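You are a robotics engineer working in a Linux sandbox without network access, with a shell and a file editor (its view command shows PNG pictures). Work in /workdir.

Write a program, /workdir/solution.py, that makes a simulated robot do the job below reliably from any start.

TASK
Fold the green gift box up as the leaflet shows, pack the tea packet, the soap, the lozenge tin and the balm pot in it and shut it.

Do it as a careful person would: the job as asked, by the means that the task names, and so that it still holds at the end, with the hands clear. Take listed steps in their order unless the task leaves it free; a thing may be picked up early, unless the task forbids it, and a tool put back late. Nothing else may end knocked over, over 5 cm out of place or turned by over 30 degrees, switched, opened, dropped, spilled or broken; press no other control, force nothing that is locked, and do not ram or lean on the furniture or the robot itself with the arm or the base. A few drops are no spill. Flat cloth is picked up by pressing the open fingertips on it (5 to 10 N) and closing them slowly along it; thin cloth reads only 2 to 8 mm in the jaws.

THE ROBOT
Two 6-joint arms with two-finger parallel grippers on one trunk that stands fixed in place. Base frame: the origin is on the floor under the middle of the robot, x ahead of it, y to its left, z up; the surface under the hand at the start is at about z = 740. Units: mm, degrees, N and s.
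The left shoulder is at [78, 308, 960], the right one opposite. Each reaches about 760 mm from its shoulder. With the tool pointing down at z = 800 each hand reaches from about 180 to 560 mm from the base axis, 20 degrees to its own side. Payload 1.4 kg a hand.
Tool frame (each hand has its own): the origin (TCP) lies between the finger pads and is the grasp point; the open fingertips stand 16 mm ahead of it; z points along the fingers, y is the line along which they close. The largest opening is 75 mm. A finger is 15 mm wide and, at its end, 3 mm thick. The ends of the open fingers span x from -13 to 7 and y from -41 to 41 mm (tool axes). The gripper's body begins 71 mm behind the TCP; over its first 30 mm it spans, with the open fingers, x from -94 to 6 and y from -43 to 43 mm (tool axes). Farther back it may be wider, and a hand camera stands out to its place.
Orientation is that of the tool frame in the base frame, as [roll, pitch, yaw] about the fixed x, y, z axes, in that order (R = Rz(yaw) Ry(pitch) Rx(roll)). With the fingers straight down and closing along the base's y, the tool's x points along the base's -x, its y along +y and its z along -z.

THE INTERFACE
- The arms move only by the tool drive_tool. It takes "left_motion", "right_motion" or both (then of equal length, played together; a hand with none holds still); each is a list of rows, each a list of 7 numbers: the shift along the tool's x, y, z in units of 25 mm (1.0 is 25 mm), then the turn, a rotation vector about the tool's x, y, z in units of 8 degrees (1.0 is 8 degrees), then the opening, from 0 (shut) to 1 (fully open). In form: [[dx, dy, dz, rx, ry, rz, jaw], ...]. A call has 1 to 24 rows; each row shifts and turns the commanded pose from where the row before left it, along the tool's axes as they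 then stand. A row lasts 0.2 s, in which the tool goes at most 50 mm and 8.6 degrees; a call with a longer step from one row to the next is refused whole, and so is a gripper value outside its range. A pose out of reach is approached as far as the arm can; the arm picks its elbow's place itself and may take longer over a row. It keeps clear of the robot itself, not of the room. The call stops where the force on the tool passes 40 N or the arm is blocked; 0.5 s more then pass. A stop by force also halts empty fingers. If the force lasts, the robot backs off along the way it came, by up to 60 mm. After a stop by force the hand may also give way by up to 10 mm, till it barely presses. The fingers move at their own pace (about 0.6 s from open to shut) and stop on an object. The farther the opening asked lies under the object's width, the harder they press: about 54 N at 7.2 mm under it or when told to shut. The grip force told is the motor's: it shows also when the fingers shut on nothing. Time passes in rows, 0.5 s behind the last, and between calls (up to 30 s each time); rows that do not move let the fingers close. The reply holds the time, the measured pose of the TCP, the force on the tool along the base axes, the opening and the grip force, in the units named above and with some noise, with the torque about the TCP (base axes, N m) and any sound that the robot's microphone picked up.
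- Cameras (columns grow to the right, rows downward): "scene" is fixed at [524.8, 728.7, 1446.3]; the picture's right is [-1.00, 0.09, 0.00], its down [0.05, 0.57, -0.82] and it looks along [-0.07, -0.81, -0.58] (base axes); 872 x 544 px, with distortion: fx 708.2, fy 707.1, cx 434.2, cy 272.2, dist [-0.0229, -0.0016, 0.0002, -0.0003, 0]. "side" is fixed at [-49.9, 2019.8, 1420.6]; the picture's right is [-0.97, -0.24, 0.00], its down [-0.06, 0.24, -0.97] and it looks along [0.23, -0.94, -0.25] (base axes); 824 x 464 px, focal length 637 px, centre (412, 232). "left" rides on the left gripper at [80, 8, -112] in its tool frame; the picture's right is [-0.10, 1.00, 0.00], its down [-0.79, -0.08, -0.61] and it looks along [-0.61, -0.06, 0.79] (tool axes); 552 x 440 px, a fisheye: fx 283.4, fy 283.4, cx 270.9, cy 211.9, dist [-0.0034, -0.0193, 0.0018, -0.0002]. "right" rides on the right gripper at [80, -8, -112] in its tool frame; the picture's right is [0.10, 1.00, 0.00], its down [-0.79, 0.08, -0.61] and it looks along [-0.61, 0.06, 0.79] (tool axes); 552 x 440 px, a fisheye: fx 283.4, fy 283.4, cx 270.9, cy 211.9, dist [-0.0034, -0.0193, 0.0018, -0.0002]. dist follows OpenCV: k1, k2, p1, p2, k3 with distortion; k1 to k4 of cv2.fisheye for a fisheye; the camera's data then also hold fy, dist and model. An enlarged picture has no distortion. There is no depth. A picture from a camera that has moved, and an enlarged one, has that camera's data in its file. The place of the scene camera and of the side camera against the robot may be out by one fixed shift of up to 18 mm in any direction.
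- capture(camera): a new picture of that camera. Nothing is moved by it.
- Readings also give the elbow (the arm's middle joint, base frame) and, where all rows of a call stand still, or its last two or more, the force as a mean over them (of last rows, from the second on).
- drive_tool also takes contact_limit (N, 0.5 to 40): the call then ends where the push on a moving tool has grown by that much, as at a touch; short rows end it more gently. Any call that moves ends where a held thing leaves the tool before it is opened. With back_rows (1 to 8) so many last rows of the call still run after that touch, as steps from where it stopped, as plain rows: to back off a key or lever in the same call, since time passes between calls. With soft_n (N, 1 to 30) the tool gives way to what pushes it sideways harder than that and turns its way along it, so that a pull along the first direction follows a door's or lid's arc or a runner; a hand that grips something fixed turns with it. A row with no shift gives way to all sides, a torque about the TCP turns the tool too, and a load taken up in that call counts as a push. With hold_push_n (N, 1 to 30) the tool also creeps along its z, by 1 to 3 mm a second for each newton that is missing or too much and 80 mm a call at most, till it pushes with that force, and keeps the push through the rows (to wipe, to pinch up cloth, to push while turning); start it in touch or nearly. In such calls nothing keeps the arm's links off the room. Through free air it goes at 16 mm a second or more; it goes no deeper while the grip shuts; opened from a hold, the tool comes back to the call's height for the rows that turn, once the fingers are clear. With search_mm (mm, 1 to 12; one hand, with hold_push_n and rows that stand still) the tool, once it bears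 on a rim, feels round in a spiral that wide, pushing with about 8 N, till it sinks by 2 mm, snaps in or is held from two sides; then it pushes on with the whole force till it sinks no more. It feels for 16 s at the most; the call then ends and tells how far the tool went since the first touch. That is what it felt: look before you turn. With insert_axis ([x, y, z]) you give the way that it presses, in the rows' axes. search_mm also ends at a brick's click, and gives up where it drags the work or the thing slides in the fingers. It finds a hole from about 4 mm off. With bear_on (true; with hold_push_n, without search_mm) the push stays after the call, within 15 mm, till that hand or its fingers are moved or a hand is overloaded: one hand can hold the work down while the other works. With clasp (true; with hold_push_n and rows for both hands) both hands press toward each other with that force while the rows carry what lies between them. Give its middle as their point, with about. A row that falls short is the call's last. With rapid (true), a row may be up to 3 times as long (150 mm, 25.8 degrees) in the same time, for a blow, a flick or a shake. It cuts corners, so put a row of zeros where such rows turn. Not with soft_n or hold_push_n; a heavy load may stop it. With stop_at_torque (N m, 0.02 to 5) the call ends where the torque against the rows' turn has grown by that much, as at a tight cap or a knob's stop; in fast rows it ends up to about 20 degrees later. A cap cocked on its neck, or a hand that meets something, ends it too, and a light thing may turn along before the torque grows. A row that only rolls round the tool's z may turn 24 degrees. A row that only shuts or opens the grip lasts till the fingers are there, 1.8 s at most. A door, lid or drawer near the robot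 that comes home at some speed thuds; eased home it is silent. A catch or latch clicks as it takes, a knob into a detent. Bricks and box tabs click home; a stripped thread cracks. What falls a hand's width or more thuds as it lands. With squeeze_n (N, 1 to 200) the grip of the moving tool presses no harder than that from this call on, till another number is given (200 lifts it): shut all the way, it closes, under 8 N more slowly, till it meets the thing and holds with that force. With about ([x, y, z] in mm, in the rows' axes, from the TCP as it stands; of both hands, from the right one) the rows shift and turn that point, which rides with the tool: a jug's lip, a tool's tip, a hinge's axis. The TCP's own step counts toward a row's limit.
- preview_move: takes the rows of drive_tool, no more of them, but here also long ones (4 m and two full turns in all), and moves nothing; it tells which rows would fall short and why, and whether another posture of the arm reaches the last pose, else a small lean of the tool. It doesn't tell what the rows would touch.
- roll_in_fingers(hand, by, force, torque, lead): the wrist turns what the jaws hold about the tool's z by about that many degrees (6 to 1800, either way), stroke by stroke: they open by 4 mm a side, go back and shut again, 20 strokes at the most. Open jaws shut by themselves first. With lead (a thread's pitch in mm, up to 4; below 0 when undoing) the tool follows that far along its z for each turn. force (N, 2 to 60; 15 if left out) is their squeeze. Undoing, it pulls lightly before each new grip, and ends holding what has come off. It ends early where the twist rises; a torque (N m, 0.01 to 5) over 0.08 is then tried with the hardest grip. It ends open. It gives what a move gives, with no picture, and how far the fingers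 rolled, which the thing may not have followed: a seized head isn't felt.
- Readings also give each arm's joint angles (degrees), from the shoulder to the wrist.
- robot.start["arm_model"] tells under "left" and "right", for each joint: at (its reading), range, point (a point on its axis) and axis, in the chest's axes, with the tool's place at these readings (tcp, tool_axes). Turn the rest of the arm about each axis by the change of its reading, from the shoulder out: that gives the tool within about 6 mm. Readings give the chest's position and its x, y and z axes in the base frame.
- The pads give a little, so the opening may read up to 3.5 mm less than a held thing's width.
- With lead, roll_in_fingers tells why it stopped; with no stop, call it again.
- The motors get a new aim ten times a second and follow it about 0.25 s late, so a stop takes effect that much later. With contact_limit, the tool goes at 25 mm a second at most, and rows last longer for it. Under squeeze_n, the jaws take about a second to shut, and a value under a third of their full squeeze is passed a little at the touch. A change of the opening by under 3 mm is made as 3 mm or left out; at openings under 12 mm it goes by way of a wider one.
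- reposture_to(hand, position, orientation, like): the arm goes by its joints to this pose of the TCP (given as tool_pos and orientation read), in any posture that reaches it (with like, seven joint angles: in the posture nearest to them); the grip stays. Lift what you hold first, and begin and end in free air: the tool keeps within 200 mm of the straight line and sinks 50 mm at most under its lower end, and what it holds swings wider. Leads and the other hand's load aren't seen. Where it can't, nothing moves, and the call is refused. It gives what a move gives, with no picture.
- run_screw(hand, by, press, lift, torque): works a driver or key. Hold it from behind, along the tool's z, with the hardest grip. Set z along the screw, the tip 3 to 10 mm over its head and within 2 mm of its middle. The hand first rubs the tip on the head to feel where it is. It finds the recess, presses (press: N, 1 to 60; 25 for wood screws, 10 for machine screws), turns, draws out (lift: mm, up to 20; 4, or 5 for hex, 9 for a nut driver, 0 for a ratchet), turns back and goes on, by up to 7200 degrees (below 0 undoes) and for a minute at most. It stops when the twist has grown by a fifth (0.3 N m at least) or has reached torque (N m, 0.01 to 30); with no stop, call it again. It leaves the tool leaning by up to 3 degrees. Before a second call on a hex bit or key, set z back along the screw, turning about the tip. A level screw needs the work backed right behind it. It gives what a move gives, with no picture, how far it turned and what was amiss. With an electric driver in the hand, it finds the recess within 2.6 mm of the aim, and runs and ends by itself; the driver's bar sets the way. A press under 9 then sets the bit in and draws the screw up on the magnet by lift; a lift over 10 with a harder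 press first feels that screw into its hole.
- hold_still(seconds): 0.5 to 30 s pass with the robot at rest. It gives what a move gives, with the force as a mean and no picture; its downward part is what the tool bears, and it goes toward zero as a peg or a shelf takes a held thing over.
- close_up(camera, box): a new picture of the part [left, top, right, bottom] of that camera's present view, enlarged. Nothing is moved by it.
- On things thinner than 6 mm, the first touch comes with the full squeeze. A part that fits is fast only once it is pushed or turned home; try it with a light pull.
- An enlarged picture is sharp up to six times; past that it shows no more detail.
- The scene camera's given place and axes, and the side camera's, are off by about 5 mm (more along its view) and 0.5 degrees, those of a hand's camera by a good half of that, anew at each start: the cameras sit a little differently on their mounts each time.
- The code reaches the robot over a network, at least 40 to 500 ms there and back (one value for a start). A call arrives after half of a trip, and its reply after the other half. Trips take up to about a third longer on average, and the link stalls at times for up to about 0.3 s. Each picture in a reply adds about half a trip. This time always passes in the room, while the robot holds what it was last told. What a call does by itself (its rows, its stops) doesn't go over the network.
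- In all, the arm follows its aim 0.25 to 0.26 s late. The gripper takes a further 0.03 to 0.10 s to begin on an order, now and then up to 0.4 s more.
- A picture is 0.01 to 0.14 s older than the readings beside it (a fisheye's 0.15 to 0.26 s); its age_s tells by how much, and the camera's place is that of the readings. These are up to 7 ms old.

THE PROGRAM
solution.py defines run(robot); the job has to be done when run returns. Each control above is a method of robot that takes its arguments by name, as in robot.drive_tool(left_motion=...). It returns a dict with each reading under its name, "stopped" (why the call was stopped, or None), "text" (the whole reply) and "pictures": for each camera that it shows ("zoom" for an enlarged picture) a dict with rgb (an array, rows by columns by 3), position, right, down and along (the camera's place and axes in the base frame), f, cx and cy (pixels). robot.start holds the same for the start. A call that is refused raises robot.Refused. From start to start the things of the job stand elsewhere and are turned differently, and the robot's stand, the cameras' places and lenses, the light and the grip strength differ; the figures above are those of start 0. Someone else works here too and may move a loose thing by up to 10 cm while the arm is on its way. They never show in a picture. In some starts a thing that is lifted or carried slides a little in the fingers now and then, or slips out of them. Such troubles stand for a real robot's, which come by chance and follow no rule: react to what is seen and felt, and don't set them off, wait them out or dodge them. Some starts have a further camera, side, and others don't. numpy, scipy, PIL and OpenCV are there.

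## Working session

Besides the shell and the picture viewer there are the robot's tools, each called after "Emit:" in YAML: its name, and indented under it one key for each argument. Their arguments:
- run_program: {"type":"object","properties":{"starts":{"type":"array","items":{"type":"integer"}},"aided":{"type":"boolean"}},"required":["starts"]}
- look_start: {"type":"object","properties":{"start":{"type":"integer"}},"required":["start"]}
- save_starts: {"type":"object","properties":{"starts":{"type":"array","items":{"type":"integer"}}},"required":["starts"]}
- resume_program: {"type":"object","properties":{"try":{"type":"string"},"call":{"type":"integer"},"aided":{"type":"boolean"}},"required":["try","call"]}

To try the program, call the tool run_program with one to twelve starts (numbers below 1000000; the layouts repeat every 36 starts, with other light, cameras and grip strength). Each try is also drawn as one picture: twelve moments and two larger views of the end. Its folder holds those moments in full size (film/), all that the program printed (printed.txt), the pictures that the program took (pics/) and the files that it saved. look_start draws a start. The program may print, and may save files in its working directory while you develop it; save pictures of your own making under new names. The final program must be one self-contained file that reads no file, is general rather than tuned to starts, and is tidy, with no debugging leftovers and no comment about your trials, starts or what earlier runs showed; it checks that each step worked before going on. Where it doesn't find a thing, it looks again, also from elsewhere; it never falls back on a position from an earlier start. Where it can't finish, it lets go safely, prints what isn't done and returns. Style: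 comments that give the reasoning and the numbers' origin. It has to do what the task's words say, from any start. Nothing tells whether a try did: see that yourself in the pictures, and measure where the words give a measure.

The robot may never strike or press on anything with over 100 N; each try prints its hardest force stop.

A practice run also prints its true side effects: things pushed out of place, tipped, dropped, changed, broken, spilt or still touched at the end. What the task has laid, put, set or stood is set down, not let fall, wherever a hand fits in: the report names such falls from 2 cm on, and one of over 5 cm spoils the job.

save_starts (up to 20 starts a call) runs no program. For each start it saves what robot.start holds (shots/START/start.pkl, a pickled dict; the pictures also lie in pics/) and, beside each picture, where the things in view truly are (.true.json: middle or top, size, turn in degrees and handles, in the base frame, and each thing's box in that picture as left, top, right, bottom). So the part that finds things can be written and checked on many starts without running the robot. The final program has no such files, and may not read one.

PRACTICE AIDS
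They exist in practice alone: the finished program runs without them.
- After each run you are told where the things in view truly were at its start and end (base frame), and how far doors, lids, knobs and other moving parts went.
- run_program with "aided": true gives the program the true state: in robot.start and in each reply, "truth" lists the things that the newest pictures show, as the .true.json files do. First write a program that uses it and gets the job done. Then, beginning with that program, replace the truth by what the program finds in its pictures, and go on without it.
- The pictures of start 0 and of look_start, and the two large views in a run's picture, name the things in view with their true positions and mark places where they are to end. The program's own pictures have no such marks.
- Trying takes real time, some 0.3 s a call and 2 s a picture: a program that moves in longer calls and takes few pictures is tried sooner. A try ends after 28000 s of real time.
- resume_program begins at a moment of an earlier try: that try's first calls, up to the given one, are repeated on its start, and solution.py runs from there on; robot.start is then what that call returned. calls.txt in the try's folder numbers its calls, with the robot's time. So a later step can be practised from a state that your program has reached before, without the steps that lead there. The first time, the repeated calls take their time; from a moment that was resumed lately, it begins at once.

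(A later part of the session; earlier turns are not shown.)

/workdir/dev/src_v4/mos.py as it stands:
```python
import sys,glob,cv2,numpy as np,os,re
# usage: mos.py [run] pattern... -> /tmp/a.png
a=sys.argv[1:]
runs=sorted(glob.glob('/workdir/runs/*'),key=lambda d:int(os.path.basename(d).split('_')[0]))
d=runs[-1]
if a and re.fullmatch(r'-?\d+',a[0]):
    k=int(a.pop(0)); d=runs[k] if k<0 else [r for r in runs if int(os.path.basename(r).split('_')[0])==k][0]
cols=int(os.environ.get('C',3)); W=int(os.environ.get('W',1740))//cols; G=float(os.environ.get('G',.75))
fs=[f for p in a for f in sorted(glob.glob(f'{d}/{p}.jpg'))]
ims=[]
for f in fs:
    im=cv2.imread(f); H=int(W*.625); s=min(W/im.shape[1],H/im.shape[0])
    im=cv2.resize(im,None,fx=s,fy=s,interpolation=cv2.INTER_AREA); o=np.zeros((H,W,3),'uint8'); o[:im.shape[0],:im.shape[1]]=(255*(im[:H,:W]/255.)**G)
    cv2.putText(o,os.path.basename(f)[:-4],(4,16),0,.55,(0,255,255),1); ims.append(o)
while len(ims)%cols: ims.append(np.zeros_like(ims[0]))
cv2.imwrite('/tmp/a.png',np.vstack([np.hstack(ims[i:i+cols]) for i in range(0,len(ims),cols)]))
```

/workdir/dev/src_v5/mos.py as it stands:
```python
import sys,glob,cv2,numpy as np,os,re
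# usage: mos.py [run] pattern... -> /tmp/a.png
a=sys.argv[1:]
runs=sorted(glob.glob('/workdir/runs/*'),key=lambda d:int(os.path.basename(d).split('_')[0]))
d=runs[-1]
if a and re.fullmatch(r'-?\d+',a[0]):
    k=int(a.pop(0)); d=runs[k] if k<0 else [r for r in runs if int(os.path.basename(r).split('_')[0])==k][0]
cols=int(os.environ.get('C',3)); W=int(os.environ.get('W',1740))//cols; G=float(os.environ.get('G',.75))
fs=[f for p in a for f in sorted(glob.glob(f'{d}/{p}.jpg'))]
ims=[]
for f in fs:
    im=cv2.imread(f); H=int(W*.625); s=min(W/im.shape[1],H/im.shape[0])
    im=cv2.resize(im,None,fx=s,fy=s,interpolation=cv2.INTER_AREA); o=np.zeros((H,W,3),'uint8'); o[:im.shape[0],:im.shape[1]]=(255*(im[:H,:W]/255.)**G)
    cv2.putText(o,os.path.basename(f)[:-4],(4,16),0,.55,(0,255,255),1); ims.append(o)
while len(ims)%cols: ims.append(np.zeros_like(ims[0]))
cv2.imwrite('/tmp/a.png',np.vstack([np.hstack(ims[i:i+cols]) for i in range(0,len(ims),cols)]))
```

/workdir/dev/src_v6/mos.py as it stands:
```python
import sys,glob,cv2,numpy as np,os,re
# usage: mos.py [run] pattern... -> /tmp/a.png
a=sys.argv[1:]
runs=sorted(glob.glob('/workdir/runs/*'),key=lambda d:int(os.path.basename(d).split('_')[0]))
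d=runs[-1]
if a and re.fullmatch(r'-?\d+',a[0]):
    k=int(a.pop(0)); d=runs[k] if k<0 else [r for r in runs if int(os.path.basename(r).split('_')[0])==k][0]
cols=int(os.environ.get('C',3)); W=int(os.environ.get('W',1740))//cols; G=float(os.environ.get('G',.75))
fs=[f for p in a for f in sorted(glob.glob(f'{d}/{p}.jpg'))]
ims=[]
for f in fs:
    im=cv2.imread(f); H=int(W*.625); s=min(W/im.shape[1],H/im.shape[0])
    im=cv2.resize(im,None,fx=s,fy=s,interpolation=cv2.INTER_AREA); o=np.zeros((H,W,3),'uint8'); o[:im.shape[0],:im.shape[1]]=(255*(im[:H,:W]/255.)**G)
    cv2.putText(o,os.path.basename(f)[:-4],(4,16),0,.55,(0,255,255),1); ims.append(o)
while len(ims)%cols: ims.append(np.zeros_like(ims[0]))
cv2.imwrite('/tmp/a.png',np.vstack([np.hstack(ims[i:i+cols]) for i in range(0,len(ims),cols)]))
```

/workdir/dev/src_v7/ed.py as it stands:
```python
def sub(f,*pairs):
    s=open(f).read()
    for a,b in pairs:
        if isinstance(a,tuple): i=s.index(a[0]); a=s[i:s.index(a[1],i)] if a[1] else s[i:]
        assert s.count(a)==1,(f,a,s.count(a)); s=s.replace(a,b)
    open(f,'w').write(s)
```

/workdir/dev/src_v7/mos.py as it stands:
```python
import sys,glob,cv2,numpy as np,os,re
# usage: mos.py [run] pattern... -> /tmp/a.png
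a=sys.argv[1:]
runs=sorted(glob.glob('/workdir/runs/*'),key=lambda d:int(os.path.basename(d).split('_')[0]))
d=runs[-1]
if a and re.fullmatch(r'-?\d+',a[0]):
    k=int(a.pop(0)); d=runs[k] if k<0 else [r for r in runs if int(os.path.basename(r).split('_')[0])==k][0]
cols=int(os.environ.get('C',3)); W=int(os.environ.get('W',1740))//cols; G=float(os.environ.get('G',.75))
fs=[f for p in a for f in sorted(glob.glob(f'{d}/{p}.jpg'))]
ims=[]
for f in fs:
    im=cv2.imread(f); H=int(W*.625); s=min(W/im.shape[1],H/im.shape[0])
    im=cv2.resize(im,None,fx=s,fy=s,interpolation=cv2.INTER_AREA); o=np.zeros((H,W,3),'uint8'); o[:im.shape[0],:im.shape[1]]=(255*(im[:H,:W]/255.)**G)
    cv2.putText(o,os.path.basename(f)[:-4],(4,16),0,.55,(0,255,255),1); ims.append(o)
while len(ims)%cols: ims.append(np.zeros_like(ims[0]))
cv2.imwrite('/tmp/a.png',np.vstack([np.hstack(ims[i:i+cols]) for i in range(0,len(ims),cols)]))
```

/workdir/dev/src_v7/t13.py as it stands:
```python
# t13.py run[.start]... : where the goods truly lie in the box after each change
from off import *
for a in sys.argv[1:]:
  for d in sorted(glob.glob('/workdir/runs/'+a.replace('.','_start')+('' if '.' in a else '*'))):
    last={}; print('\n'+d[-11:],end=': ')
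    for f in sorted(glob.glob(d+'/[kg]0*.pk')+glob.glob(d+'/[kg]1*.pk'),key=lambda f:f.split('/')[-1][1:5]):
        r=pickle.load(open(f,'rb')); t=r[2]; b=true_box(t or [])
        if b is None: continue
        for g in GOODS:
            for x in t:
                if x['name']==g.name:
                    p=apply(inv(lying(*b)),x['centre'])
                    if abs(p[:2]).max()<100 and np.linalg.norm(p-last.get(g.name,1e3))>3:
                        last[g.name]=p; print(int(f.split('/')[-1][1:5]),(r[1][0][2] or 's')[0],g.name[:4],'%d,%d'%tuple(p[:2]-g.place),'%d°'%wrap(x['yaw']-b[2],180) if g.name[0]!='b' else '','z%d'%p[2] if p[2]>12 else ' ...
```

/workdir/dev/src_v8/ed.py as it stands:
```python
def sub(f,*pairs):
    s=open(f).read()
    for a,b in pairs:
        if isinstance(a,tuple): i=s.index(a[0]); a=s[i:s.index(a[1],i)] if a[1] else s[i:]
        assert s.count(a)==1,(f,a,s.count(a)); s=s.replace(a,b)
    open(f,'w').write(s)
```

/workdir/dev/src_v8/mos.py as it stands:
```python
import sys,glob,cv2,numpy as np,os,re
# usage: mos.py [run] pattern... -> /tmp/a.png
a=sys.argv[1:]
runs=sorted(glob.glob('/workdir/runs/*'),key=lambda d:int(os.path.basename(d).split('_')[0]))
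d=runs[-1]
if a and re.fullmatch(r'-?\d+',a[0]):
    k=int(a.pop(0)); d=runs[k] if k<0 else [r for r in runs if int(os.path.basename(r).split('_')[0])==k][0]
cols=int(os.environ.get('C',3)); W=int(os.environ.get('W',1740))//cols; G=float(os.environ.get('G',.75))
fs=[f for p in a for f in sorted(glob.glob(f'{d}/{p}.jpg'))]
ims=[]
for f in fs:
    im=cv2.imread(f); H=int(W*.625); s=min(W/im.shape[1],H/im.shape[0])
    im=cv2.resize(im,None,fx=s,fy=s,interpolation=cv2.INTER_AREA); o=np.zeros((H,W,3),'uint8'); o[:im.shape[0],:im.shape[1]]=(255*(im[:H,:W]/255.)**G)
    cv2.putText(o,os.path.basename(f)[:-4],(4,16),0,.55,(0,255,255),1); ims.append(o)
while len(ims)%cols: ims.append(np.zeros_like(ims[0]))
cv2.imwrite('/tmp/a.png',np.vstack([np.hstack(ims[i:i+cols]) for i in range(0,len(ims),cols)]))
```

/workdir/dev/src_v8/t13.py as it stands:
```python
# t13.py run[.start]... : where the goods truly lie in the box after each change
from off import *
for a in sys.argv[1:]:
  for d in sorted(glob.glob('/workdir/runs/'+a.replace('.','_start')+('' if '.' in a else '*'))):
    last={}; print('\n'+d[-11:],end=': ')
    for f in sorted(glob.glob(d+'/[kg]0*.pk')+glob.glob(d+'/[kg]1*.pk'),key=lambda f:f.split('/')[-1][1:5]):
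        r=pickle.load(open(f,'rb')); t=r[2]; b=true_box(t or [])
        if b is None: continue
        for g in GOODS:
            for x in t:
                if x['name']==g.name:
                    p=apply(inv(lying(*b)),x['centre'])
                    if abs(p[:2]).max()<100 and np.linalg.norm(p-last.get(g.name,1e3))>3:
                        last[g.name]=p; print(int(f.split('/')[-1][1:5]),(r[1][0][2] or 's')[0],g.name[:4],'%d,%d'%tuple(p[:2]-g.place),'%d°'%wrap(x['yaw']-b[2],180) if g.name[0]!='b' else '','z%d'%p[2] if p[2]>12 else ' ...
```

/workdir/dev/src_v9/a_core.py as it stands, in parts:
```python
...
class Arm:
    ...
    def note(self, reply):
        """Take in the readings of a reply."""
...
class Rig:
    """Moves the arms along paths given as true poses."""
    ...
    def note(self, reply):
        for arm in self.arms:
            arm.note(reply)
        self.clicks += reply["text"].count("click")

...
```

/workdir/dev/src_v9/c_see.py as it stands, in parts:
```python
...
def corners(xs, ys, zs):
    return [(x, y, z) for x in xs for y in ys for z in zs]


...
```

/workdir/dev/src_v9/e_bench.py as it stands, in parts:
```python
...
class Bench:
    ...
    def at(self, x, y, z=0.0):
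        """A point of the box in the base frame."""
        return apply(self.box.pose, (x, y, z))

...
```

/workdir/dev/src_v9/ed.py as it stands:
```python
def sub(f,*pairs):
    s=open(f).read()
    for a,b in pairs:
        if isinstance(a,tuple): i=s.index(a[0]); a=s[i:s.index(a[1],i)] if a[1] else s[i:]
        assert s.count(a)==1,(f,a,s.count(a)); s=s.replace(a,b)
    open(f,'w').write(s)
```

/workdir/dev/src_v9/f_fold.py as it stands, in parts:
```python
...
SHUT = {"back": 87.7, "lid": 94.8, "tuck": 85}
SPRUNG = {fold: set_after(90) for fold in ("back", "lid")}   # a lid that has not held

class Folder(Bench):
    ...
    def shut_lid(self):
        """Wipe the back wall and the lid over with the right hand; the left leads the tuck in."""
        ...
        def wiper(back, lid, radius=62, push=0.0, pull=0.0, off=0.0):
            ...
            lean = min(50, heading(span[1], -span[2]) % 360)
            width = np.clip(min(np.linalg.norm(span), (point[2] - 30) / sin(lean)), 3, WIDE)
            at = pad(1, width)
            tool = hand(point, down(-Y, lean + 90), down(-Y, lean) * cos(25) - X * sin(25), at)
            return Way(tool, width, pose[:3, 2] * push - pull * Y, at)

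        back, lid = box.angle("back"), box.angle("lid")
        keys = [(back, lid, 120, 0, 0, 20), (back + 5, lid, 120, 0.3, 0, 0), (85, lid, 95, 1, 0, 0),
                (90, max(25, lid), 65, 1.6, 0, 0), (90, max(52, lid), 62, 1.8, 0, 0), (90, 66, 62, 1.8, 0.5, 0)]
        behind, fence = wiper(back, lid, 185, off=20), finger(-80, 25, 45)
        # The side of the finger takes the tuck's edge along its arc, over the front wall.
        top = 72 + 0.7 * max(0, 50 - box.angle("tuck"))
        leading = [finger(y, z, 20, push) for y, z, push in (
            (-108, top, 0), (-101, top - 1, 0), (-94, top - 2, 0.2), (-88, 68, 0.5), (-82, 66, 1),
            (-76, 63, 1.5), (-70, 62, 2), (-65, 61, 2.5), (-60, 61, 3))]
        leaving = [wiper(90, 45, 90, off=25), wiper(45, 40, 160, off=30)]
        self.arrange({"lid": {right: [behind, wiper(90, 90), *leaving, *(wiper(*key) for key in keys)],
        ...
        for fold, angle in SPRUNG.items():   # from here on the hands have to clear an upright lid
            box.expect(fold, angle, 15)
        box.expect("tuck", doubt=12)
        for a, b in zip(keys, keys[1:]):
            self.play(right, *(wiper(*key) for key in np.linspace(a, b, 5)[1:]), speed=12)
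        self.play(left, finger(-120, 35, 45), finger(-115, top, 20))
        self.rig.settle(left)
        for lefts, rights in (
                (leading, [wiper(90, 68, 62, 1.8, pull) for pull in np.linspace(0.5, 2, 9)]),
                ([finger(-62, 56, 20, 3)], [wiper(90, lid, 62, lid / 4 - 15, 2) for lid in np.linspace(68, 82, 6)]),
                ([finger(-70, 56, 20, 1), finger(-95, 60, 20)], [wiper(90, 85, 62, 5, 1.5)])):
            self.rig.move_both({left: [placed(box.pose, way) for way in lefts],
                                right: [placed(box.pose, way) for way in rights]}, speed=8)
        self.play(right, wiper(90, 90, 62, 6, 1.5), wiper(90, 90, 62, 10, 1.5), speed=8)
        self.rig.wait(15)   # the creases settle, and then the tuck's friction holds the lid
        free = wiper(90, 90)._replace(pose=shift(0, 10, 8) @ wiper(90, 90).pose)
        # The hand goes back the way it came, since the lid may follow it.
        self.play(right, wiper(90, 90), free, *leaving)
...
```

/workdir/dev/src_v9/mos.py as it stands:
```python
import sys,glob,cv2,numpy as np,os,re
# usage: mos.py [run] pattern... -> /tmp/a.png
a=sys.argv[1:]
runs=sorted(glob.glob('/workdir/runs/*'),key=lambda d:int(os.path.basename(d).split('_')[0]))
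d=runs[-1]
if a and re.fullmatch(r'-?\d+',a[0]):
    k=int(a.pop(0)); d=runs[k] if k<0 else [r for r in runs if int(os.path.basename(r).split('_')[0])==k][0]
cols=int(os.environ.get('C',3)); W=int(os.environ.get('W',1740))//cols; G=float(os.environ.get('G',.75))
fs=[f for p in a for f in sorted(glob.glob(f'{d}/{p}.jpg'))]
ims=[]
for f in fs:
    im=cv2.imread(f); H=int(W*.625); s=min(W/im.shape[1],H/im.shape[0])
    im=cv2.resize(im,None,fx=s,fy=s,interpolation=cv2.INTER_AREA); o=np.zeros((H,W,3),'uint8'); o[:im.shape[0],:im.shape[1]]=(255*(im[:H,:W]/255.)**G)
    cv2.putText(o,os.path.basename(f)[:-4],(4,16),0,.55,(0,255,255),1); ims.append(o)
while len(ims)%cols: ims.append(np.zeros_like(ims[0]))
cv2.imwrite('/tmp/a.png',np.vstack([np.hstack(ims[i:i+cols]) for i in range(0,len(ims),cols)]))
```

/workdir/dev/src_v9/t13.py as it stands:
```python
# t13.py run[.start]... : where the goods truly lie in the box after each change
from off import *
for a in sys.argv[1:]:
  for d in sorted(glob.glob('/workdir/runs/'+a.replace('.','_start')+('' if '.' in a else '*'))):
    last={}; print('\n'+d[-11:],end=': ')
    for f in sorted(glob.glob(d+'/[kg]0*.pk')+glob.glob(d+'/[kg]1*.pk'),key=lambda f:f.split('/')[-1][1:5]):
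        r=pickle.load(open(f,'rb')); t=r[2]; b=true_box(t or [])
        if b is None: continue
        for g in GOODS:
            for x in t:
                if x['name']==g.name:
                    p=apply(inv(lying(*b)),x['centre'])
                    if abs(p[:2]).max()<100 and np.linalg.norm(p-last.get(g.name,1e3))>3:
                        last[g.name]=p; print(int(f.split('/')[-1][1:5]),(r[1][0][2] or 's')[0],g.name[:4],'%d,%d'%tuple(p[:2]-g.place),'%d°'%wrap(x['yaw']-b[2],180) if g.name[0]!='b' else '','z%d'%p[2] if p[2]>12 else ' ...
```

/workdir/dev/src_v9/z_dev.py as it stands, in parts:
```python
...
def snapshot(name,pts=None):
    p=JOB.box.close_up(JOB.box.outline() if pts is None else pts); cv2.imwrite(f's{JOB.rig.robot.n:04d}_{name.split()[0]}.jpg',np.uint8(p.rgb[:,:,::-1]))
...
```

```bash
cd /workdir/src; ./l2 076.80 380 900 | cut -c1-210 | grep -v " look [lrs]*  [0-9/]* [-0-9 ]*$" | head -70
```

```text
== 076_start80
383  look l  102/111 446 -174 186  ERR top:12 inn:-17 
416  NOTE stopped in row 6 (right hand):  at 40 N J 0 50 89 44 54 -6
423  look rs  325/356 457 -174 187  ERR fro:-19 top:-21 inn:-53 
432  look l  129/143 456 -174 188  ERR top:-21 inn:-64 rfe:-7 
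479 press_tabs | 454 -174 188 fro:90 top:83 inn:96 TAB -68.8 -0.19
423 roll_front | 454 -174 188  TAB -68.8 -0.19
508  NOTE heard: click, click
542  look ls  413/451 462 -175 188  ERR rfe:-5 
545  look r  127/149 462 -175 188  ERR top:13 rfe:-5 
553  look rs  280/311 465 -175 188  ERR top:14 
543 press_tabs | 460 -174 188 top:81 inn:98 TAB -68.9 0.03
489 roll_front | 460 -174 188  TAB -68.9 0.03
564  look rs FAILED 0/0 609 -199 118  
553 carry 608,-198,117 | 602 -196 118
553 pinch rw | 607 -196 119 rw:30
578 pinch rw | 606 -196 119 rw:73
599  look rs  160/173 611 -197 118  ERR rw:-5 
589 flatten rw | 606 -195 119 rw:96
599 pinch lw | 606 -189 117 lw:26
609 pinch lw | 606 -188 117 lw:66
621 flatten lw | 607 -187 117 lw:96
633 slide 623,-92,116 | 548 -108 111
646 carry 576,-134,145 | 572 -133 146
633 pinch tuc | 576 -128 146 tuc:28
674 pinch tuc | 575 -128 146 tuc:53
687 carry 554,-152,165 | 549 -153 166
687 crease_back | 551 -154 165 bac:31
713 carry 411,-82,184 | 407 -83 185
729  look tea packet 30 [0.56, 0.43, 0.37, 0.56, 0.36, 0.25] [7.4 1.4] -0
750  look tea packet 30 [0.79, 0.75, 0.52] [ 7.1 -1.3] -0
713 pack tea packet | 407 -83 185
754  look soap 30 [0.77, 0.59, 0.46] [ 3. -1.] -1
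769  look soap 30 [0.71, 0.8, 0.52] [ 6.6 -0.4] 1
750 pack soap | 407 -83 185
772  look lozenge tin 30 [0.65, 0.71, 0.4] [ 6.4 -1.6] -2
794  look lozenge tin 30 [0.68, 0.69, 0.59] [7.  0.8] -0
769 pack lozenge tin | 407 -83 185
797  look balm pot 30 [0.81, 0.71, 0.49] [ 5.9 -1.1] -0
819  look balm pot 30 [0.78, 0.82, 0.47] [ 5.8 -1. ] -0
794 pack balm pot | 407 -83 185
819 carry 435,-108,184 | 431 -108 185
819 shut_lid | 432 -110 185 tuc:38
869  look l  178/210 435 -112 185  ERR 
894  look ls FAILED 0/0 435 -112 185  PLACE [423.8 -17.7 179.1] 
861 shut_lid | 424 -18 179 lid:49 tuc:40
896 carry 441,-117,188 | 442 -109 189 bac:44 lid:52
896 shut_lid | 425 -11 184 tuc:36
TROUBLE it did not come right in 4 tries
end 986 1582.4 real 3011
```

```bash
cd /workdir/src; ./l2 076.80 819 990 | cut -c1-210 | head -40; grep -E "^(8[2-9]|9)[0-9]* " ../runs/076_start80/log.txt | grep -E "look" | tail -12 | cut -c1-220; cat t3.py | cut -c1-200; ls ../runs/076_start80/film; cat off.py | cut -c1-220
```

```text
== 076_start80
819  look balm pot 30 [0.78, 0.82, 0.47] [ 5.8 -1. ] -0
822  look r  120/125 412 -84 185  
829  look rs  180/197 436 -109 185  
819 carry 435,-108,184 | 431 -108 185
837  look l  162/167 436 -109 185  
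861  look ls  302/353 435 -112 185  
819 shut_lid | 432 -110 185 tuc:38
869  look l  178/210 435 -112 185  ERR 
894  look ls FAILED 0/0 435 -112 185  PLACE [423.8 -17.7 179.1] 
896  look ls  270/313 430 -22 179  
861 shut_lid | 424 -18 179 lid:49 tuc:40
899  look r  116/118 430 -22 179  
910  look rs  114/131 445 -110 189  
896 carry 441,-117,188 | 442 -109 189 bac:44 lid:52
918  look l  178/210 446 -110 189  
938  look ls FAILED 0/0 446 -110 189  ERR lid:-7 tuc:6 PLACE [424.8 -11.2 184.1] 
940  look ls  224/264 429 -14 184  
896 shut_lid | 425 -11 184 tuc:36
943  look r  152/156 429 -14 184  
954  look rs  110/128 444 -104 189  ERR tuc:-33 
940 carry 441,-109,189 | 442 -104 190
960  look l  183/216 445 -105 190  
984  look ls FAILED 0/0 445 -105 190  ERR lid:-7 PLACE [424.1  -7.2 184.9] 
986  look ls  220/272 428 -10 185  
940 shut_lid | 424 -7 185 tuc:40
TROUBLE it did not come right in 4 tries
end 986 1582.4 real 3011
894  look ls FAILED 0/0 435 -112 185  PLACE [423.8 -17.7 179.1] # fro:89 top:84 inn:96 bac:46 lid:46 tuc:40 rs:89 rfe:90 rbe:92 rw:96 ls:90 lfe:90 lbe:93 lw:97
896  look ls  270/313 430 -22 179  # fro:88 top:84 inn:96 bac:46 lid:51 tuc:40 rs:89 rfe:90 rbe:96 rw:96 ls:90 lfe:90 lbe:96 lw:95
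899  look r  116/118 430 -22 179  # fro:88 top:84 inn:96 bac:46 lid:51 tuc:40 rs:89 rfe:90 rbe:96 rw:96 ls:90 lfe:90 lbe:96 lw:95
910  look rs  114/131 445 -110 189  # fro:88 top:84 inn:96 bac:45 lid:50 tuc:40 rs:89 rfe:90 rbe:96 rw:96 ls:90 lfe:90 lbe:96 lw:95
918  look l  178/210 446 -110 189  # fro:88 top:84 inn:96 bac:44 lid:52 tuc:43 rs:89 rfe:90 rbe:96 rw:96 ls:90 lfe:90 lbe:96 lw:97
938  look ls FAILED 0/0 446 -110 189  ERR lid:-7 tuc:6 PLACE [424.8 -11.2 184.1] # fro:88 top:84 inn:96 bac:46 lid:46 tuc:43 rs:89 rfe:90 rbe:96 rw:96 ls:90 lfe:90 lbe:96 lw:97
940  look ls  224/264 429 -14 184  # fro:88 top:84 inn:96 bac:48 lid:54 tuc:39 rs:89 rfe:90 rbe:97 rw:96 ls:90 lfe:90 lbe:96 lw:94
943  look r  152/156 429 -14 184  # fro:88 top:84 inn:96 bac:48 lid:53 tuc:39 rs:89 rfe:90 rbe:97 rw:96 ls:90 lfe:90 lbe:96 lw:95
954  look rs  110/128 444 -104 189  ERR tuc:-33 # fro:88 top:84 inn:96 bac:48 lid:53 tuc:4 rs:89 rfe:90 rbe:97 rw:96 ls:90 lfe:90 lbe:96 lw:95
960  look l  183/216 445 -105 190  # fro:88 top:84 inn:96 bac:46 lid:50 tuc:40 rs:89 rfe:90 rbe:97 rw:96 ls:90 lfe:90 lbe:96 lw:97
984  look ls FAILED 0/0 445 -105 190  ERR lid:-7 PLACE [424.1  -7.2 184.9] # fro:88 top:84 inn:96 bac:46 lid:46 tuc:40 rs:89 rfe:90 rbe:97 rw:96 ls:90 lfe:90 lbe:96 lw:97
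986  look ls  220/272 428 -10 185  # fro:88 top:84 inn:96 bac:48 lid:54 tuc:41 rs:89 rfe:90 rbe:96 rw:96 ls:90 lfe:90 lbe:96 lw:95
# t3.py run n... : replay saved looks offline, draw overlays
exec(open('/workdir/src/off.py').read())
ims=[]
for n in sys.argv[2:]:
    st,ps,truth=pickle.load(open(glob.glob(f'/workdir/runs/{sys.argv[1]}*/k{int(n):04d}.pk')[0],'rb'))
    j=restore(pickle.loads(st),Fake(None)); b=j.box
    pics=[b.prepare({**d,'rgb':cv2.imdecode(e,1)},a and getattr(j,a)) for d,e,a in ps]
    t=time.time(); ok=b.learn(pics); ta=true_angles(truth) if truth else {}
    print(n,ok,b.agreement,round(time.time()-t,1),b.state[:3],true_box(truth) if truth else '',' '.join(f'{SHORT[f]}:{b.angle(f):.0f}'+(f'({ta[f]:.0f})' if abs(ta.get(f,b.angle(f))-b.angle(f))>2 else 
    ims+=[overlay(b,p) for p in pics]
mosaic(ims,int(os.environ.get('C',2)),int(os.environ.get('W',1600)))
00_0s.png
01_43s.png
02_86s.png
03_134s.png
04_221s.png
05_360s.png
06_557s.png
07_724s.png
08_896s.png
09_1047s.png
10_1289s.png
11_1584s.png
import glob,pickle,os,sys,time,json
for _f in sorted(glob.glob('/workdir/src/[a-y]_*.py')): exec(compile(open(_f).read(),_f,'exec'))
np.set_printoptions(precision=1,suppress=True,linewidth=200)
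def load(f):
    k=pickle.load(open(f+'.pkl','rb')); k['cam']['rgb']=cv2.imread(f+'.png')[:,:,::-1].copy(); return k
class Fake:
    def __init__(s,start): s.start=start
def shot(i):
    st=pickle.load(open(f'/workdir/shots/{i}/start.pkl','rb')); th={}
    for f in glob.glob(f'/workdir/shots/{i}/pics/*.true.json'):
        for t in json.load(open(f))['things']: th.setdefault(t['name'],t)
    return st,list(th.values())
def mosaic(ims,cols=3,W=1700):
    w=W//cols; ims=[cv2.resize(i,(w,int(w*i.shape[0]/i.shape[1])),interpolation=cv2.INTER_AREA) for i in ims]; H=max(i.shape[0] for i in ims)
    ims=[np.pad(i,((0,H-i.shape[0]),(0,0),(0,0))) for i in ims]
    while len(ims)%cols: ims.append(ims[0]*0)
    cv2.imwrite('/tmp/a.png',np.vstack([np.hstack(ims[i:i+cols]) for i in range(0,len(ims),cols)]))
def replay(run,n):
    d=pickle.load(open(glob.glob(f'/workdir/runs/{run.replace(".","_start")}/'+(f'k{int(n):04d}' if str(n).isdigit() else f'g{int(n[:-1]):04d}{n[-1]}')+'.pk')[0],'rb'))
    j=restore(pickle.loads(d[0]),Fake(None))
    return (j,[j.box.prepare({**p,'rgb':cv2.imdecode(e,1)},a and getattr(j,a)) for p,e,a in d[1]],*d[2:])
def plan_view(p):
    x,y=np.meshgrid(np.arange(50,850,2.5),np.arange(300,-700,-2.5)); return np.uint8(p.sample(p.rgb*(.4+.6*p.clear[...,None]).astype('f4'),p.pixels(np.stack([x,y,x*0+TABLE],-1))))[:,:,::-1].copy()
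```

```bash
cd /workdir/src; python3 t13.py 076.80 | cut -c1-600; C=3 W=1700 python3 t3.py 076_start80 829 837 861 | cut -c1-250; sed -n '838,862p' ../runs/076_start80/calls.txt | cut -c1-120
```

```text
076_start80: 741 r tea  4,-2 1° z106; 748 r tea  3,0 0° ; 761 l soap 0,0 0° z107; 767 l soap 0,0 0° ; 782 l loze 1,-1 0° z110; 792 l loze 1,-1 0° ; 807 l balm 5,-4  z104; 817 l balm 3,-1  ; 894 l tea  9,-11 -5° ; 894 l soap 2,-3 1° ; 894 l loze 6,-2 -1° ; 894 l balm 0,-16  ; 938 l tea  12,-8 -4° ; 938 l soap 6,-1 4° ; 938 l loze 11,6 0° ; 984 l tea  22,-14 -3° ; 984 l soap 8,-5 8° ; 984 l loze 17,0 -3° ; 984 l balm -1,-19  ; 
829 True (177, 195) 0.5 [ 436.  -109.1 -174.9] [ 431.5 -108.4  185. ] fro:89 top:84(80) inn:96(99) bac:30 lid:-1 tuc:53 rs:89 rfe:90 rbe:86 rw:94 ls:90 lfe:90 lbe:94 lw:97
837 True (160, 167) 0.2 [ 435.8 -109.1 -174.9] [ 431.3 -108.3  185. ] fro:89 top:84(80) inn:96(99) bac:30 lid:-1 tuc:54 rs:89 rfe:90 rbe:86 rw:94(96) ls:90 lfe:90 lbe:94 lw:97
861 True (289, 344) 1.1 [ 435.4 -112.2 -175.4] [ 431.9 -110.1  184.9] fro:89 top:84(80) inn:96(99) bac:49 lid:52 tuc:40 rs:89 rfe:90 rbe:92 rw:96 ls:90 lfe:90 lbe:94 lw:96
838 1294.1 s drive_tool
839 1295.0 s drive_tool
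840 1297.0 s drive_tool
841 1298.1 s drive_tool
842 1298.9 s drive_tool
843 1300.0 s drive_tool
844 1301.3 s drive_tool
845 1302.7 s drive_tool
846 1306.0 s drive_tool
847 1308.3 s drive_tool
848 1309.7 s drive_tool
849 1311.2 s drive_tool
850 1313.0 s drive_tool
851 1313.8 s drive_tool
852 1316.3 s drive_tool
853 1318.2 s drive_tool
854 1319.8 s drive_tool
855 1320.8 s drive_tool
856 1336.5 s hold_still
857 1339.5 s drive_tool
858 1340.5 s drive_tool
859 1343.4 s drive_tool
860 1343.6 s capture
861 1343.8 s close_up
862 1348.6 s drive_tool
```

View /tmp/a.png

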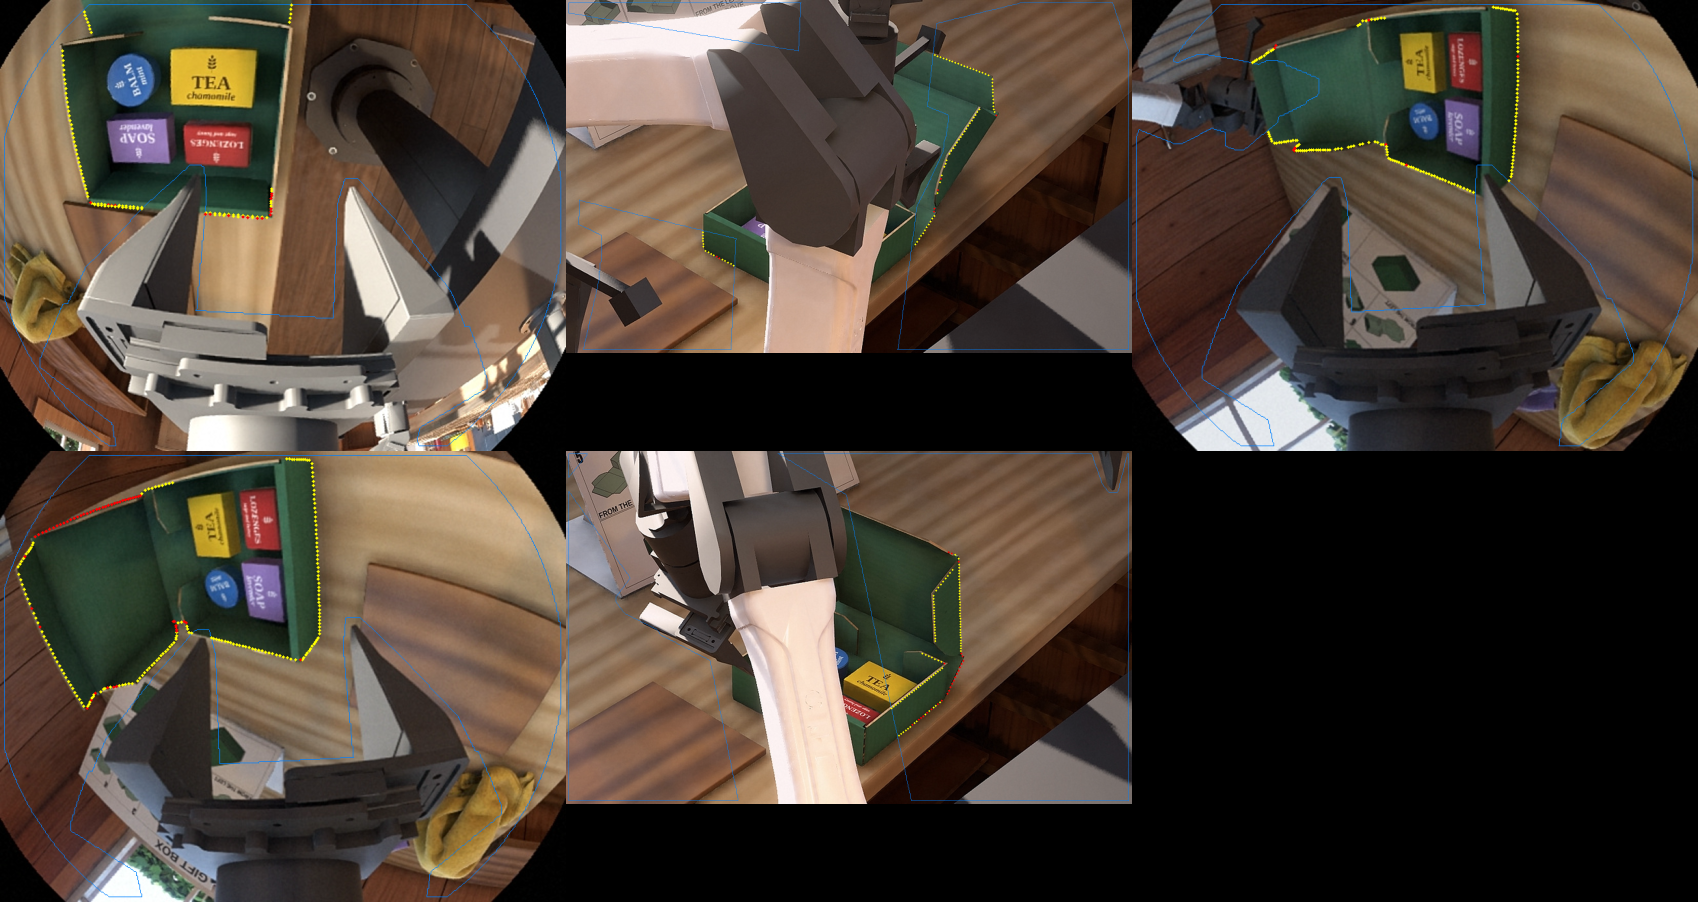

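```bash
cd /workdir/src; cat > e1.py <<'E'
def script(j):
    mb=Rig.move_both; cnt=[0]
    def move_both(self,paths,*a,**o):
        mb(self,paths,*a,**o); cnt[0]+=1
        if o.get('speed',40)<=12:
            snapshot('m%d'%cnt[0],j.at(0,-70,55)+np.array(corners((-100,100),(-70,70),(-50,60))))
            note('m%d'%cnt[0],False,(j.left,j.right))
    Rig.move_both=move_both
    j.shut_lid()
E
./mk e1.py 076.80 819
```

```text
resume 076_start80 819
```

Emit:
resume_program:
  try: "076_start80"
  call: 819
  aided: true

```text
start 80: the program ran to its end; ended at 1349 s after 56 calls; force stops 1, the hardest at 40 N; side effects: none; picture: runs/077_start80/film.png
truly, at the start (base frame, mm): green gift box middle [478.0, -245.0, 741.0], turned -152.0 degrees; tea packet middle [462.0, 67.0, 758.0], turned -86.0 degrees; green gift box inside top [479.0, -247.0, 742.0], turned -152.0 degrees; soap middle [459.0, 163.0, 758.0], turned -86.0 degrees; lozenge tin middle [543.0, 166.0, 757.0], turned -86.0 degrees; balm pot middle [546.0, 70.0, 757.0], turned -88.0 degrees; green gift box right side middle [380.0, -297.0, 741.0], turned to -0.0 degrees (shut 90.0, open 0.0); green gift box right front ear middle [333.0, -207.0, 741.0], turned to -0.0 degrees (shut 90.0, open 0.0); green gift box front wall middle [431.0, -157.0, 741.0], turned to -0.0 degrees (shut 90.0, open 0.0); green gift box wall top middle [419.0, -133.0, 741.0], turned to -0.0 degrees (shut 90.0, open 0.0); green gift box inner wall middle [406.0, -109.0, 741.0], turned to -0.0 degrees (shut 90.0, open 0.0); green gift box right back ear middle [427.0, -385.0, 741.0], turned to 0.0 degrees (shut 90.0, open 0.0); green gift box back wall middle [525.0, -334.0, 741.0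], turned to -0.0 degrees (shut 90.0, open 0.0); green gift box left side middle [576.0, -194.0, 741.0], turned to 0.0 degrees (shut 90.0, open 0.0); green gift box left front ear middle [528.0, -104.0, 741.0], turned to -0.0 degrees (shut 90.0, open 0.0); green gift box left back ear middle [622.0, -282.0, 741.0], turned to 0.0 degrees (shut 90.0, open 0.0)
truly, at the end (base frame, mm): green gift box middle [428.0, -101.0, 741.0], turned -174.0 degrees; tea packet middle [400.0, -135.0, 752.0], turned -175.0 degrees; green gift box inside top [429.0, -102.0, 742.0], turned -174.0 degrees; soap middle [462.0, -72.0, 752.0], turned 6.0 degrees; lozenge tin middle [389.0, -75.0, 751.0], turned 6.0 degrees; balm pot middle [470.0, -127.0, 752.0], turned -67.0 degrees; green gift box wall top middle [421.0, -28.0, 790.0], turned to 80.3 degrees (shut 90.0, open 0.0); green gift box front wall middle [421.0, -25.0, 766.0], turned to 89.5 degrees (shut 90.0, open 0.0); green gift box inner wall middle [421.0, -31.0, 767.0], turned to 98.8 degrees (shut 90.0, open 0.0); green gift box lid flap middle [422.0, -35.0, 764.0], turned to 85.1 degrees (shut 90.0, open 0.0); green gift box left front ear middle [478.0, -22.0, 766.0], turned to 89.6 degrees (shut 90.0, open 0.0); green gift box right front ear middle [364.0, -34.0, 765.0], turned to 89.6 degrees (shut 90.0, open 0.0); green gift box lid middle [429.0, -107.0, 787.0], turned to 94.6 degrees (shut 90.0, open 0.0); green gift box left lid wing middle [509.0, -96.0, 768.0], turned to 95.5 degrees (shut 90.0, open 0.0); green gift box left side middle [514.0, -92.0, 766.0], turned to 89.6 degrees (shut 90.0, open 0.0); green gift box right lid wing middle [349.0, -113.0, 768.0], turned to 95.9 degrees (shut 90.0, open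 0.0)
truly, parts that move: green gift box right side turns from 90 (shut) to 0 (open) degrees: -0 at the start, -0 to 144.4 on the way, 90 at the end; green gift box right front ear turns from 90 (shut) to 0 (open) degrees: -0 at the start, -14.5 to 161.1 on the way, 89.6 at the end; green gift box front wall turns from 90 (shut) to 0 (open) degrees: -0 at the start, -0.2 to 101.8 on the way, 89.5 at the end; green gift box wall top turns from 90 (shut) to 0 (open) degrees: -0 at the start, -0 to 90.7 on the way, 80.3 at the end; green gift box inner wall turns from 90 (shut) to 0 (open) degrees: -0 at the start, -0 to 108.6 on the way, 98.8 at the end; green gift box right back ear turns from 90 (shut) to 0 (open) degrees: 0 at the start, -14.5 to 160.1 on the way, 90 at the end; green gift box back wall turns from 90 (shut) to 0 (open) degrees: -0 at the start, -1.1 to 90.6 on the way, 90.5 at the end; green gift box left side turns from 90 (shut) to 0 (open) degrees: 0 at the start, 0 to 142.2 on the way, 89.6 at the end
```

```bash
cd /workdir/src; cut -c1-230 ../runs/077_start80/log.txt | grep -v " look "; C=4 W=1700 python3 mos.py 's*'
```

```text
819 carry 435,-108,184 | 431 -107 185 fro:90 top:80 inn:99 bac:30 rs:90 rfe:90 rbe:85 rw:96 lfe:90 lbe:94
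847 m23 l[-3,-80,28] lag[3,-0,-3] F[4,-3,-0] w4/0 e93 r[-2,233,65] lag[1,0,-1] F[1,-1,1] w45/0 e89 | 431 -108 185 tuc:53 ls:89 lw:96
849 m24 l[-3,-80,27] lag[3,0,-2] F[2,-1,1] w4/0 e93 r[-0,216,93] lag[0,-0,1] F[-2,2,-2] w74/0 e90 | 431 -108 185 
851 m25 l[-3,-80,27] lag[3,0,-2] F[1,-1,1] w4/0 e93 r[0,90,142] lag[-0,1,1] F[-5,5,-2] w74/0 e113 | 431 -108 185 bac:82 lid:7
853 m26 l[-3,-80,27] lag[3,0,-2] F[3,-0,1] w4/0 e93 r[-0,51,106] lag[0,-1,2] F[1,3,2] w74/0 e119 | 431 -108 185 bac:91 lid:26 rbe:92
855 m27 l[-3,-80,27] lag[3,0,-2] F[2,-2,1] w4/0 e93 r[-1,30,86] lag[1,-2,2] F[-3,3,2] w74/0 e122 | 431 -107 185 lid:53
857 m28 l[-3,-80,27] lag[3,0,-2] F[3,-1,1] w4/0 e93 r[-0,21,72] lag[0,-1,4] F[-3,1,-2] w74/0 e122 | 431 -107 185 lid:70
863 m33 l[1,-59,63] lag[-1,-1,-2] F[3,-6,0] w4/0 e63 r[0,20,69] lag[-0,-1,4] F[-1,2,0] w71/1 e121 | 431 -107 185 bac:88 lid:75 tuc:118
865 m34 l[-0,-64,56] lag[0,2,0] F[0,-4,-1] w4/0 e64 r[-0,16,64] lag[0,-1,-5] F[-1,5,9] w68/0 e119 | 431 -105 185 bac:90 lid:77 tuc:112 lbe:90
867 m35 l[-1,-96,59] lag[1,1,1] F[-2,1,-0] w4/0 e73 r[2,12,56] lag[-2,2,0] F[1,1,3] w68/0 e119 | 430 -100 186 bac:87 lid:88 tuc:91 rbe:90
869 m36 l[-0,-96,60] lag[0,1,0] F[-2,1,-1] w4/0 e73 r[6,12,46] lag[-6,1,4] F[-1,1,12] w65/1 e119 | 428 -101 186 bac:90 lid:92 tuc:88
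819 shut_lid | 428 -101 186 lid:95 tuc:85
end 875 1348.5 real 173
```

View /tmp/a.png

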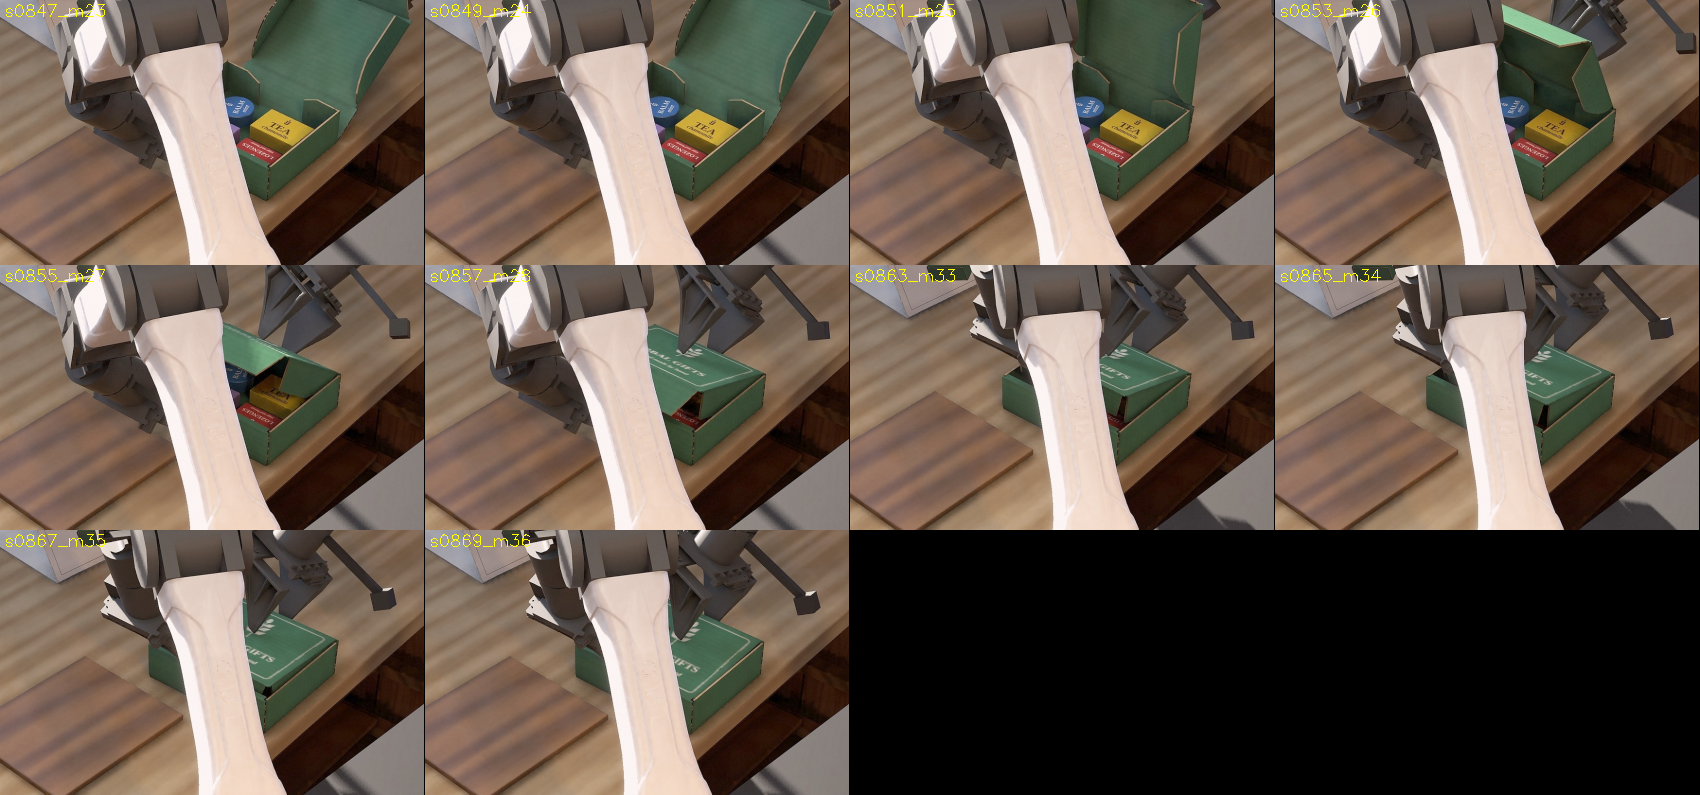

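```bash
cd /workdir/src; python3 - <<'E'
from ed import sub
sub('f_fold.py',
("(90, max(52, lid), 62, 1.8, 0, 0), (90, 66, 62, 1.8, 0.5, 0)]","(90, max(45, lid), 62, 1.8, 0, 0), (90, AJAR, 62, 1.8, 0.5, 0)]"),
("[wiper(90, 68, 62, 1.8, pull) for pull","[wiper(90, AJAR, 62, 1.8, pull) for pull"),
("[wiper(90, lid, 62, lid / 4 - 15, 2) for lid in np.linspace(68, 82, 6)]","[wiper(90, lid, 62, max(1.8, lid / 4 - 15), 2) for lid in np.linspace(AJAR, 82, 8)]"),
("SPRUNG = ","AJAR = 60\nSPRUNG = "))
E
cat > e1.py <<'E'
def watch(j,most=12):
    mb=Rig.move_both; cnt=[0]
    def move_both(self,paths,*a,**o):
        mb(self,paths,*a,**o); cnt[0]+=1
        if o.get('speed',40)<=most:
            snapshot('m%d'%cnt[0],j.at(0,-20,55)+np.array(corners((-100,100),(-130,130),(-50,110))))
            note('m%d'%cnt[0],False,(j.left,j.right))
    Rig.move_both=move_both
def script(j):
    global AJAR
    AJAR=74
    j.shut_lid()
    AJAR=60
    watch(j,40)
    j.shut_lid()
E
./mk e1.py 076.80 819
```

```text
resume 076_start80 819
```

Emit:
resume_program:
  try: "076_start80"
  call: 819
  aided: true

```text
start 80: the program ran to its end; ended at 1419 s after 105 calls; force stops 0; side effects: none; picture: runs/078_start80/film.png
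truly, at the start (base frame, mm): green gift box middle [478.0, -245.0, 741.0], turned -152.0 degrees; tea packet middle [462.0, 67.0, 758.0], turned -86.0 degrees; green gift box inside top [479.0, -247.0, 742.0], turned -152.0 degrees; soap middle [459.0, 163.0, 758.0], turned -86.0 degrees; lozenge tin middle [543.0, 166.0, 757.0], turned -86.0 degrees; balm pot middle [546.0, 70.0, 757.0], turned -88.0 degrees; green gift box right side middle [380.0, -297.0, 741.0], turned to -0.0 degrees (shut 90.0, open 0.0); green gift box right front ear middle [333.0, -207.0, 741.0], turned to -0.0 degrees (shut 90.0, open 0.0); green gift box front wall middle [431.0, -157.0, 741.0], turned to -0.0 degrees (shut 90.0, open 0.0); green gift box wall top middle [419.0, -133.0, 741.0], turned to -0.0 degrees (shut 90.0, open 0.0); green gift box inner wall middle [406.0, -109.0, 741.0], turned to -0.0 degrees (shut 90.0, open 0.0); green gift box right back ear middle [427.0, -385.0, 741.0], turned to 0.0 degrees (shut 90.0, open 0.0); green gift box back wall middle [525.0, -334.0, 741.0], turned to -0.0 degrees (shut 90.0, open 0.0); green gift box left side middle [576.0, -194.0, 741.0], turned to 0.0 degrees (shut 90.0, open 0.0); green gift box left front ear middle [528.0, -104.0, 741.0], turned to -0.0 degrees (shut 90.0, open 0.0); green gift box left back ear middle [622.0, -282.0, 741.0], turned to 0.0 degrees (shut 90.0, open 0.0)
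truly, at the end (base frame, mm): green gift box middle [429.0, -26.0, 741.0], turned -179.0 degrees; tea packet middle [395.0, -49.0, 752.0], turned 177.0 degrees; green gift box inside top [429.0, -27.0, 742.0], turned -179.0 degrees; soap middle [463.0, 1.0, 752.0], turned 2.0 degrees; lozenge tin middle [390.0, 2.0, 751.0], turned 1.0 degrees; balm pot middle [468.0, -43.0, 752.0], turned -65.0 degrees; green gift box wall top middle [428.0, 47.0, 790.0], turned to 80.2 degrees (shut 90.0, open 0.0); green gift box lid flap middle [429.0, -88.0, 931.0], turned to 41.5 degrees (shut 90.0, open 0.0); green gift box inner wall middle [428.0, 44.0, 767.0], turned to 98.8 degrees (shut 90.0, open 0.0); green gift box front wall middle [428.0, 50.0, 766.0], turned to 89.5 degrees (shut 90.0, open 0.0); green gift box lid middle [430.0, -118.0, 849.0], turned to 50.5 degrees (shut 90.0, open 0.0); green gift box right lid wing middle [349.0, -100.0, 848.0], turned to 96.1 degrees (shut 90.0, open 0.0); green gift box left lid wing middle [510.0, -98.0, 848.0], turned to 95.7 degrees (shut 90.0, open 0.0); green gift box right front ear middle [371.0, 47.0, 765.0], turned to 89.6 degrees (shut 90.0, open 0.0); green gift box right side middle [342.0, -27.0, 766.0], turned to 90.0 degrees (shut 90.0, open 0.0); green gift box left side middle [515.0, -25.0, 766.0], turned to 89.0 degrees (shut 90.0, open 0.0)
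truly, parts that move: green gift box right side turns from 90 (shut) to 0 (open) degrees: -0 at the start, -0 to 90 on the way, 90 at the end; green gift box right front ear turns from 90 (shut) to 0 (open) degrees: -0 at the start, -0 to 90.1 on the way, 89.6 at the end; green gift box front wall turns from 90 (shut) to 0 (open) degrees: -0 at the start, -0 to 90.5 on the way, 89.5 at the end; green gift box wall top turns from 90 (shut) to 0 (open) degrees: -0 at the start, -0 to 80.2 on the way, 80.2 at the end; green gift box inner wall turns from 90 (shut) to 0 (open) degrees: -0 at the start, -0 to 98.8 on the way, 98.8 at the end; green gift box right back ear turns from 90 (shut) to 0 (open) degrees: 0 at the start, 0 to 120.1 on the way, 95.7 at the end; green gift box back wall turns from 90 (shut) to 0 (open) degrees: -0 at the start, -0 to 90.6 on the way, 50.9 at the end; green gift box left side turns from 90 (shut) to 0 (open) degrees: 0 at the start, 0 to 89 on the way, 89 at the end
```

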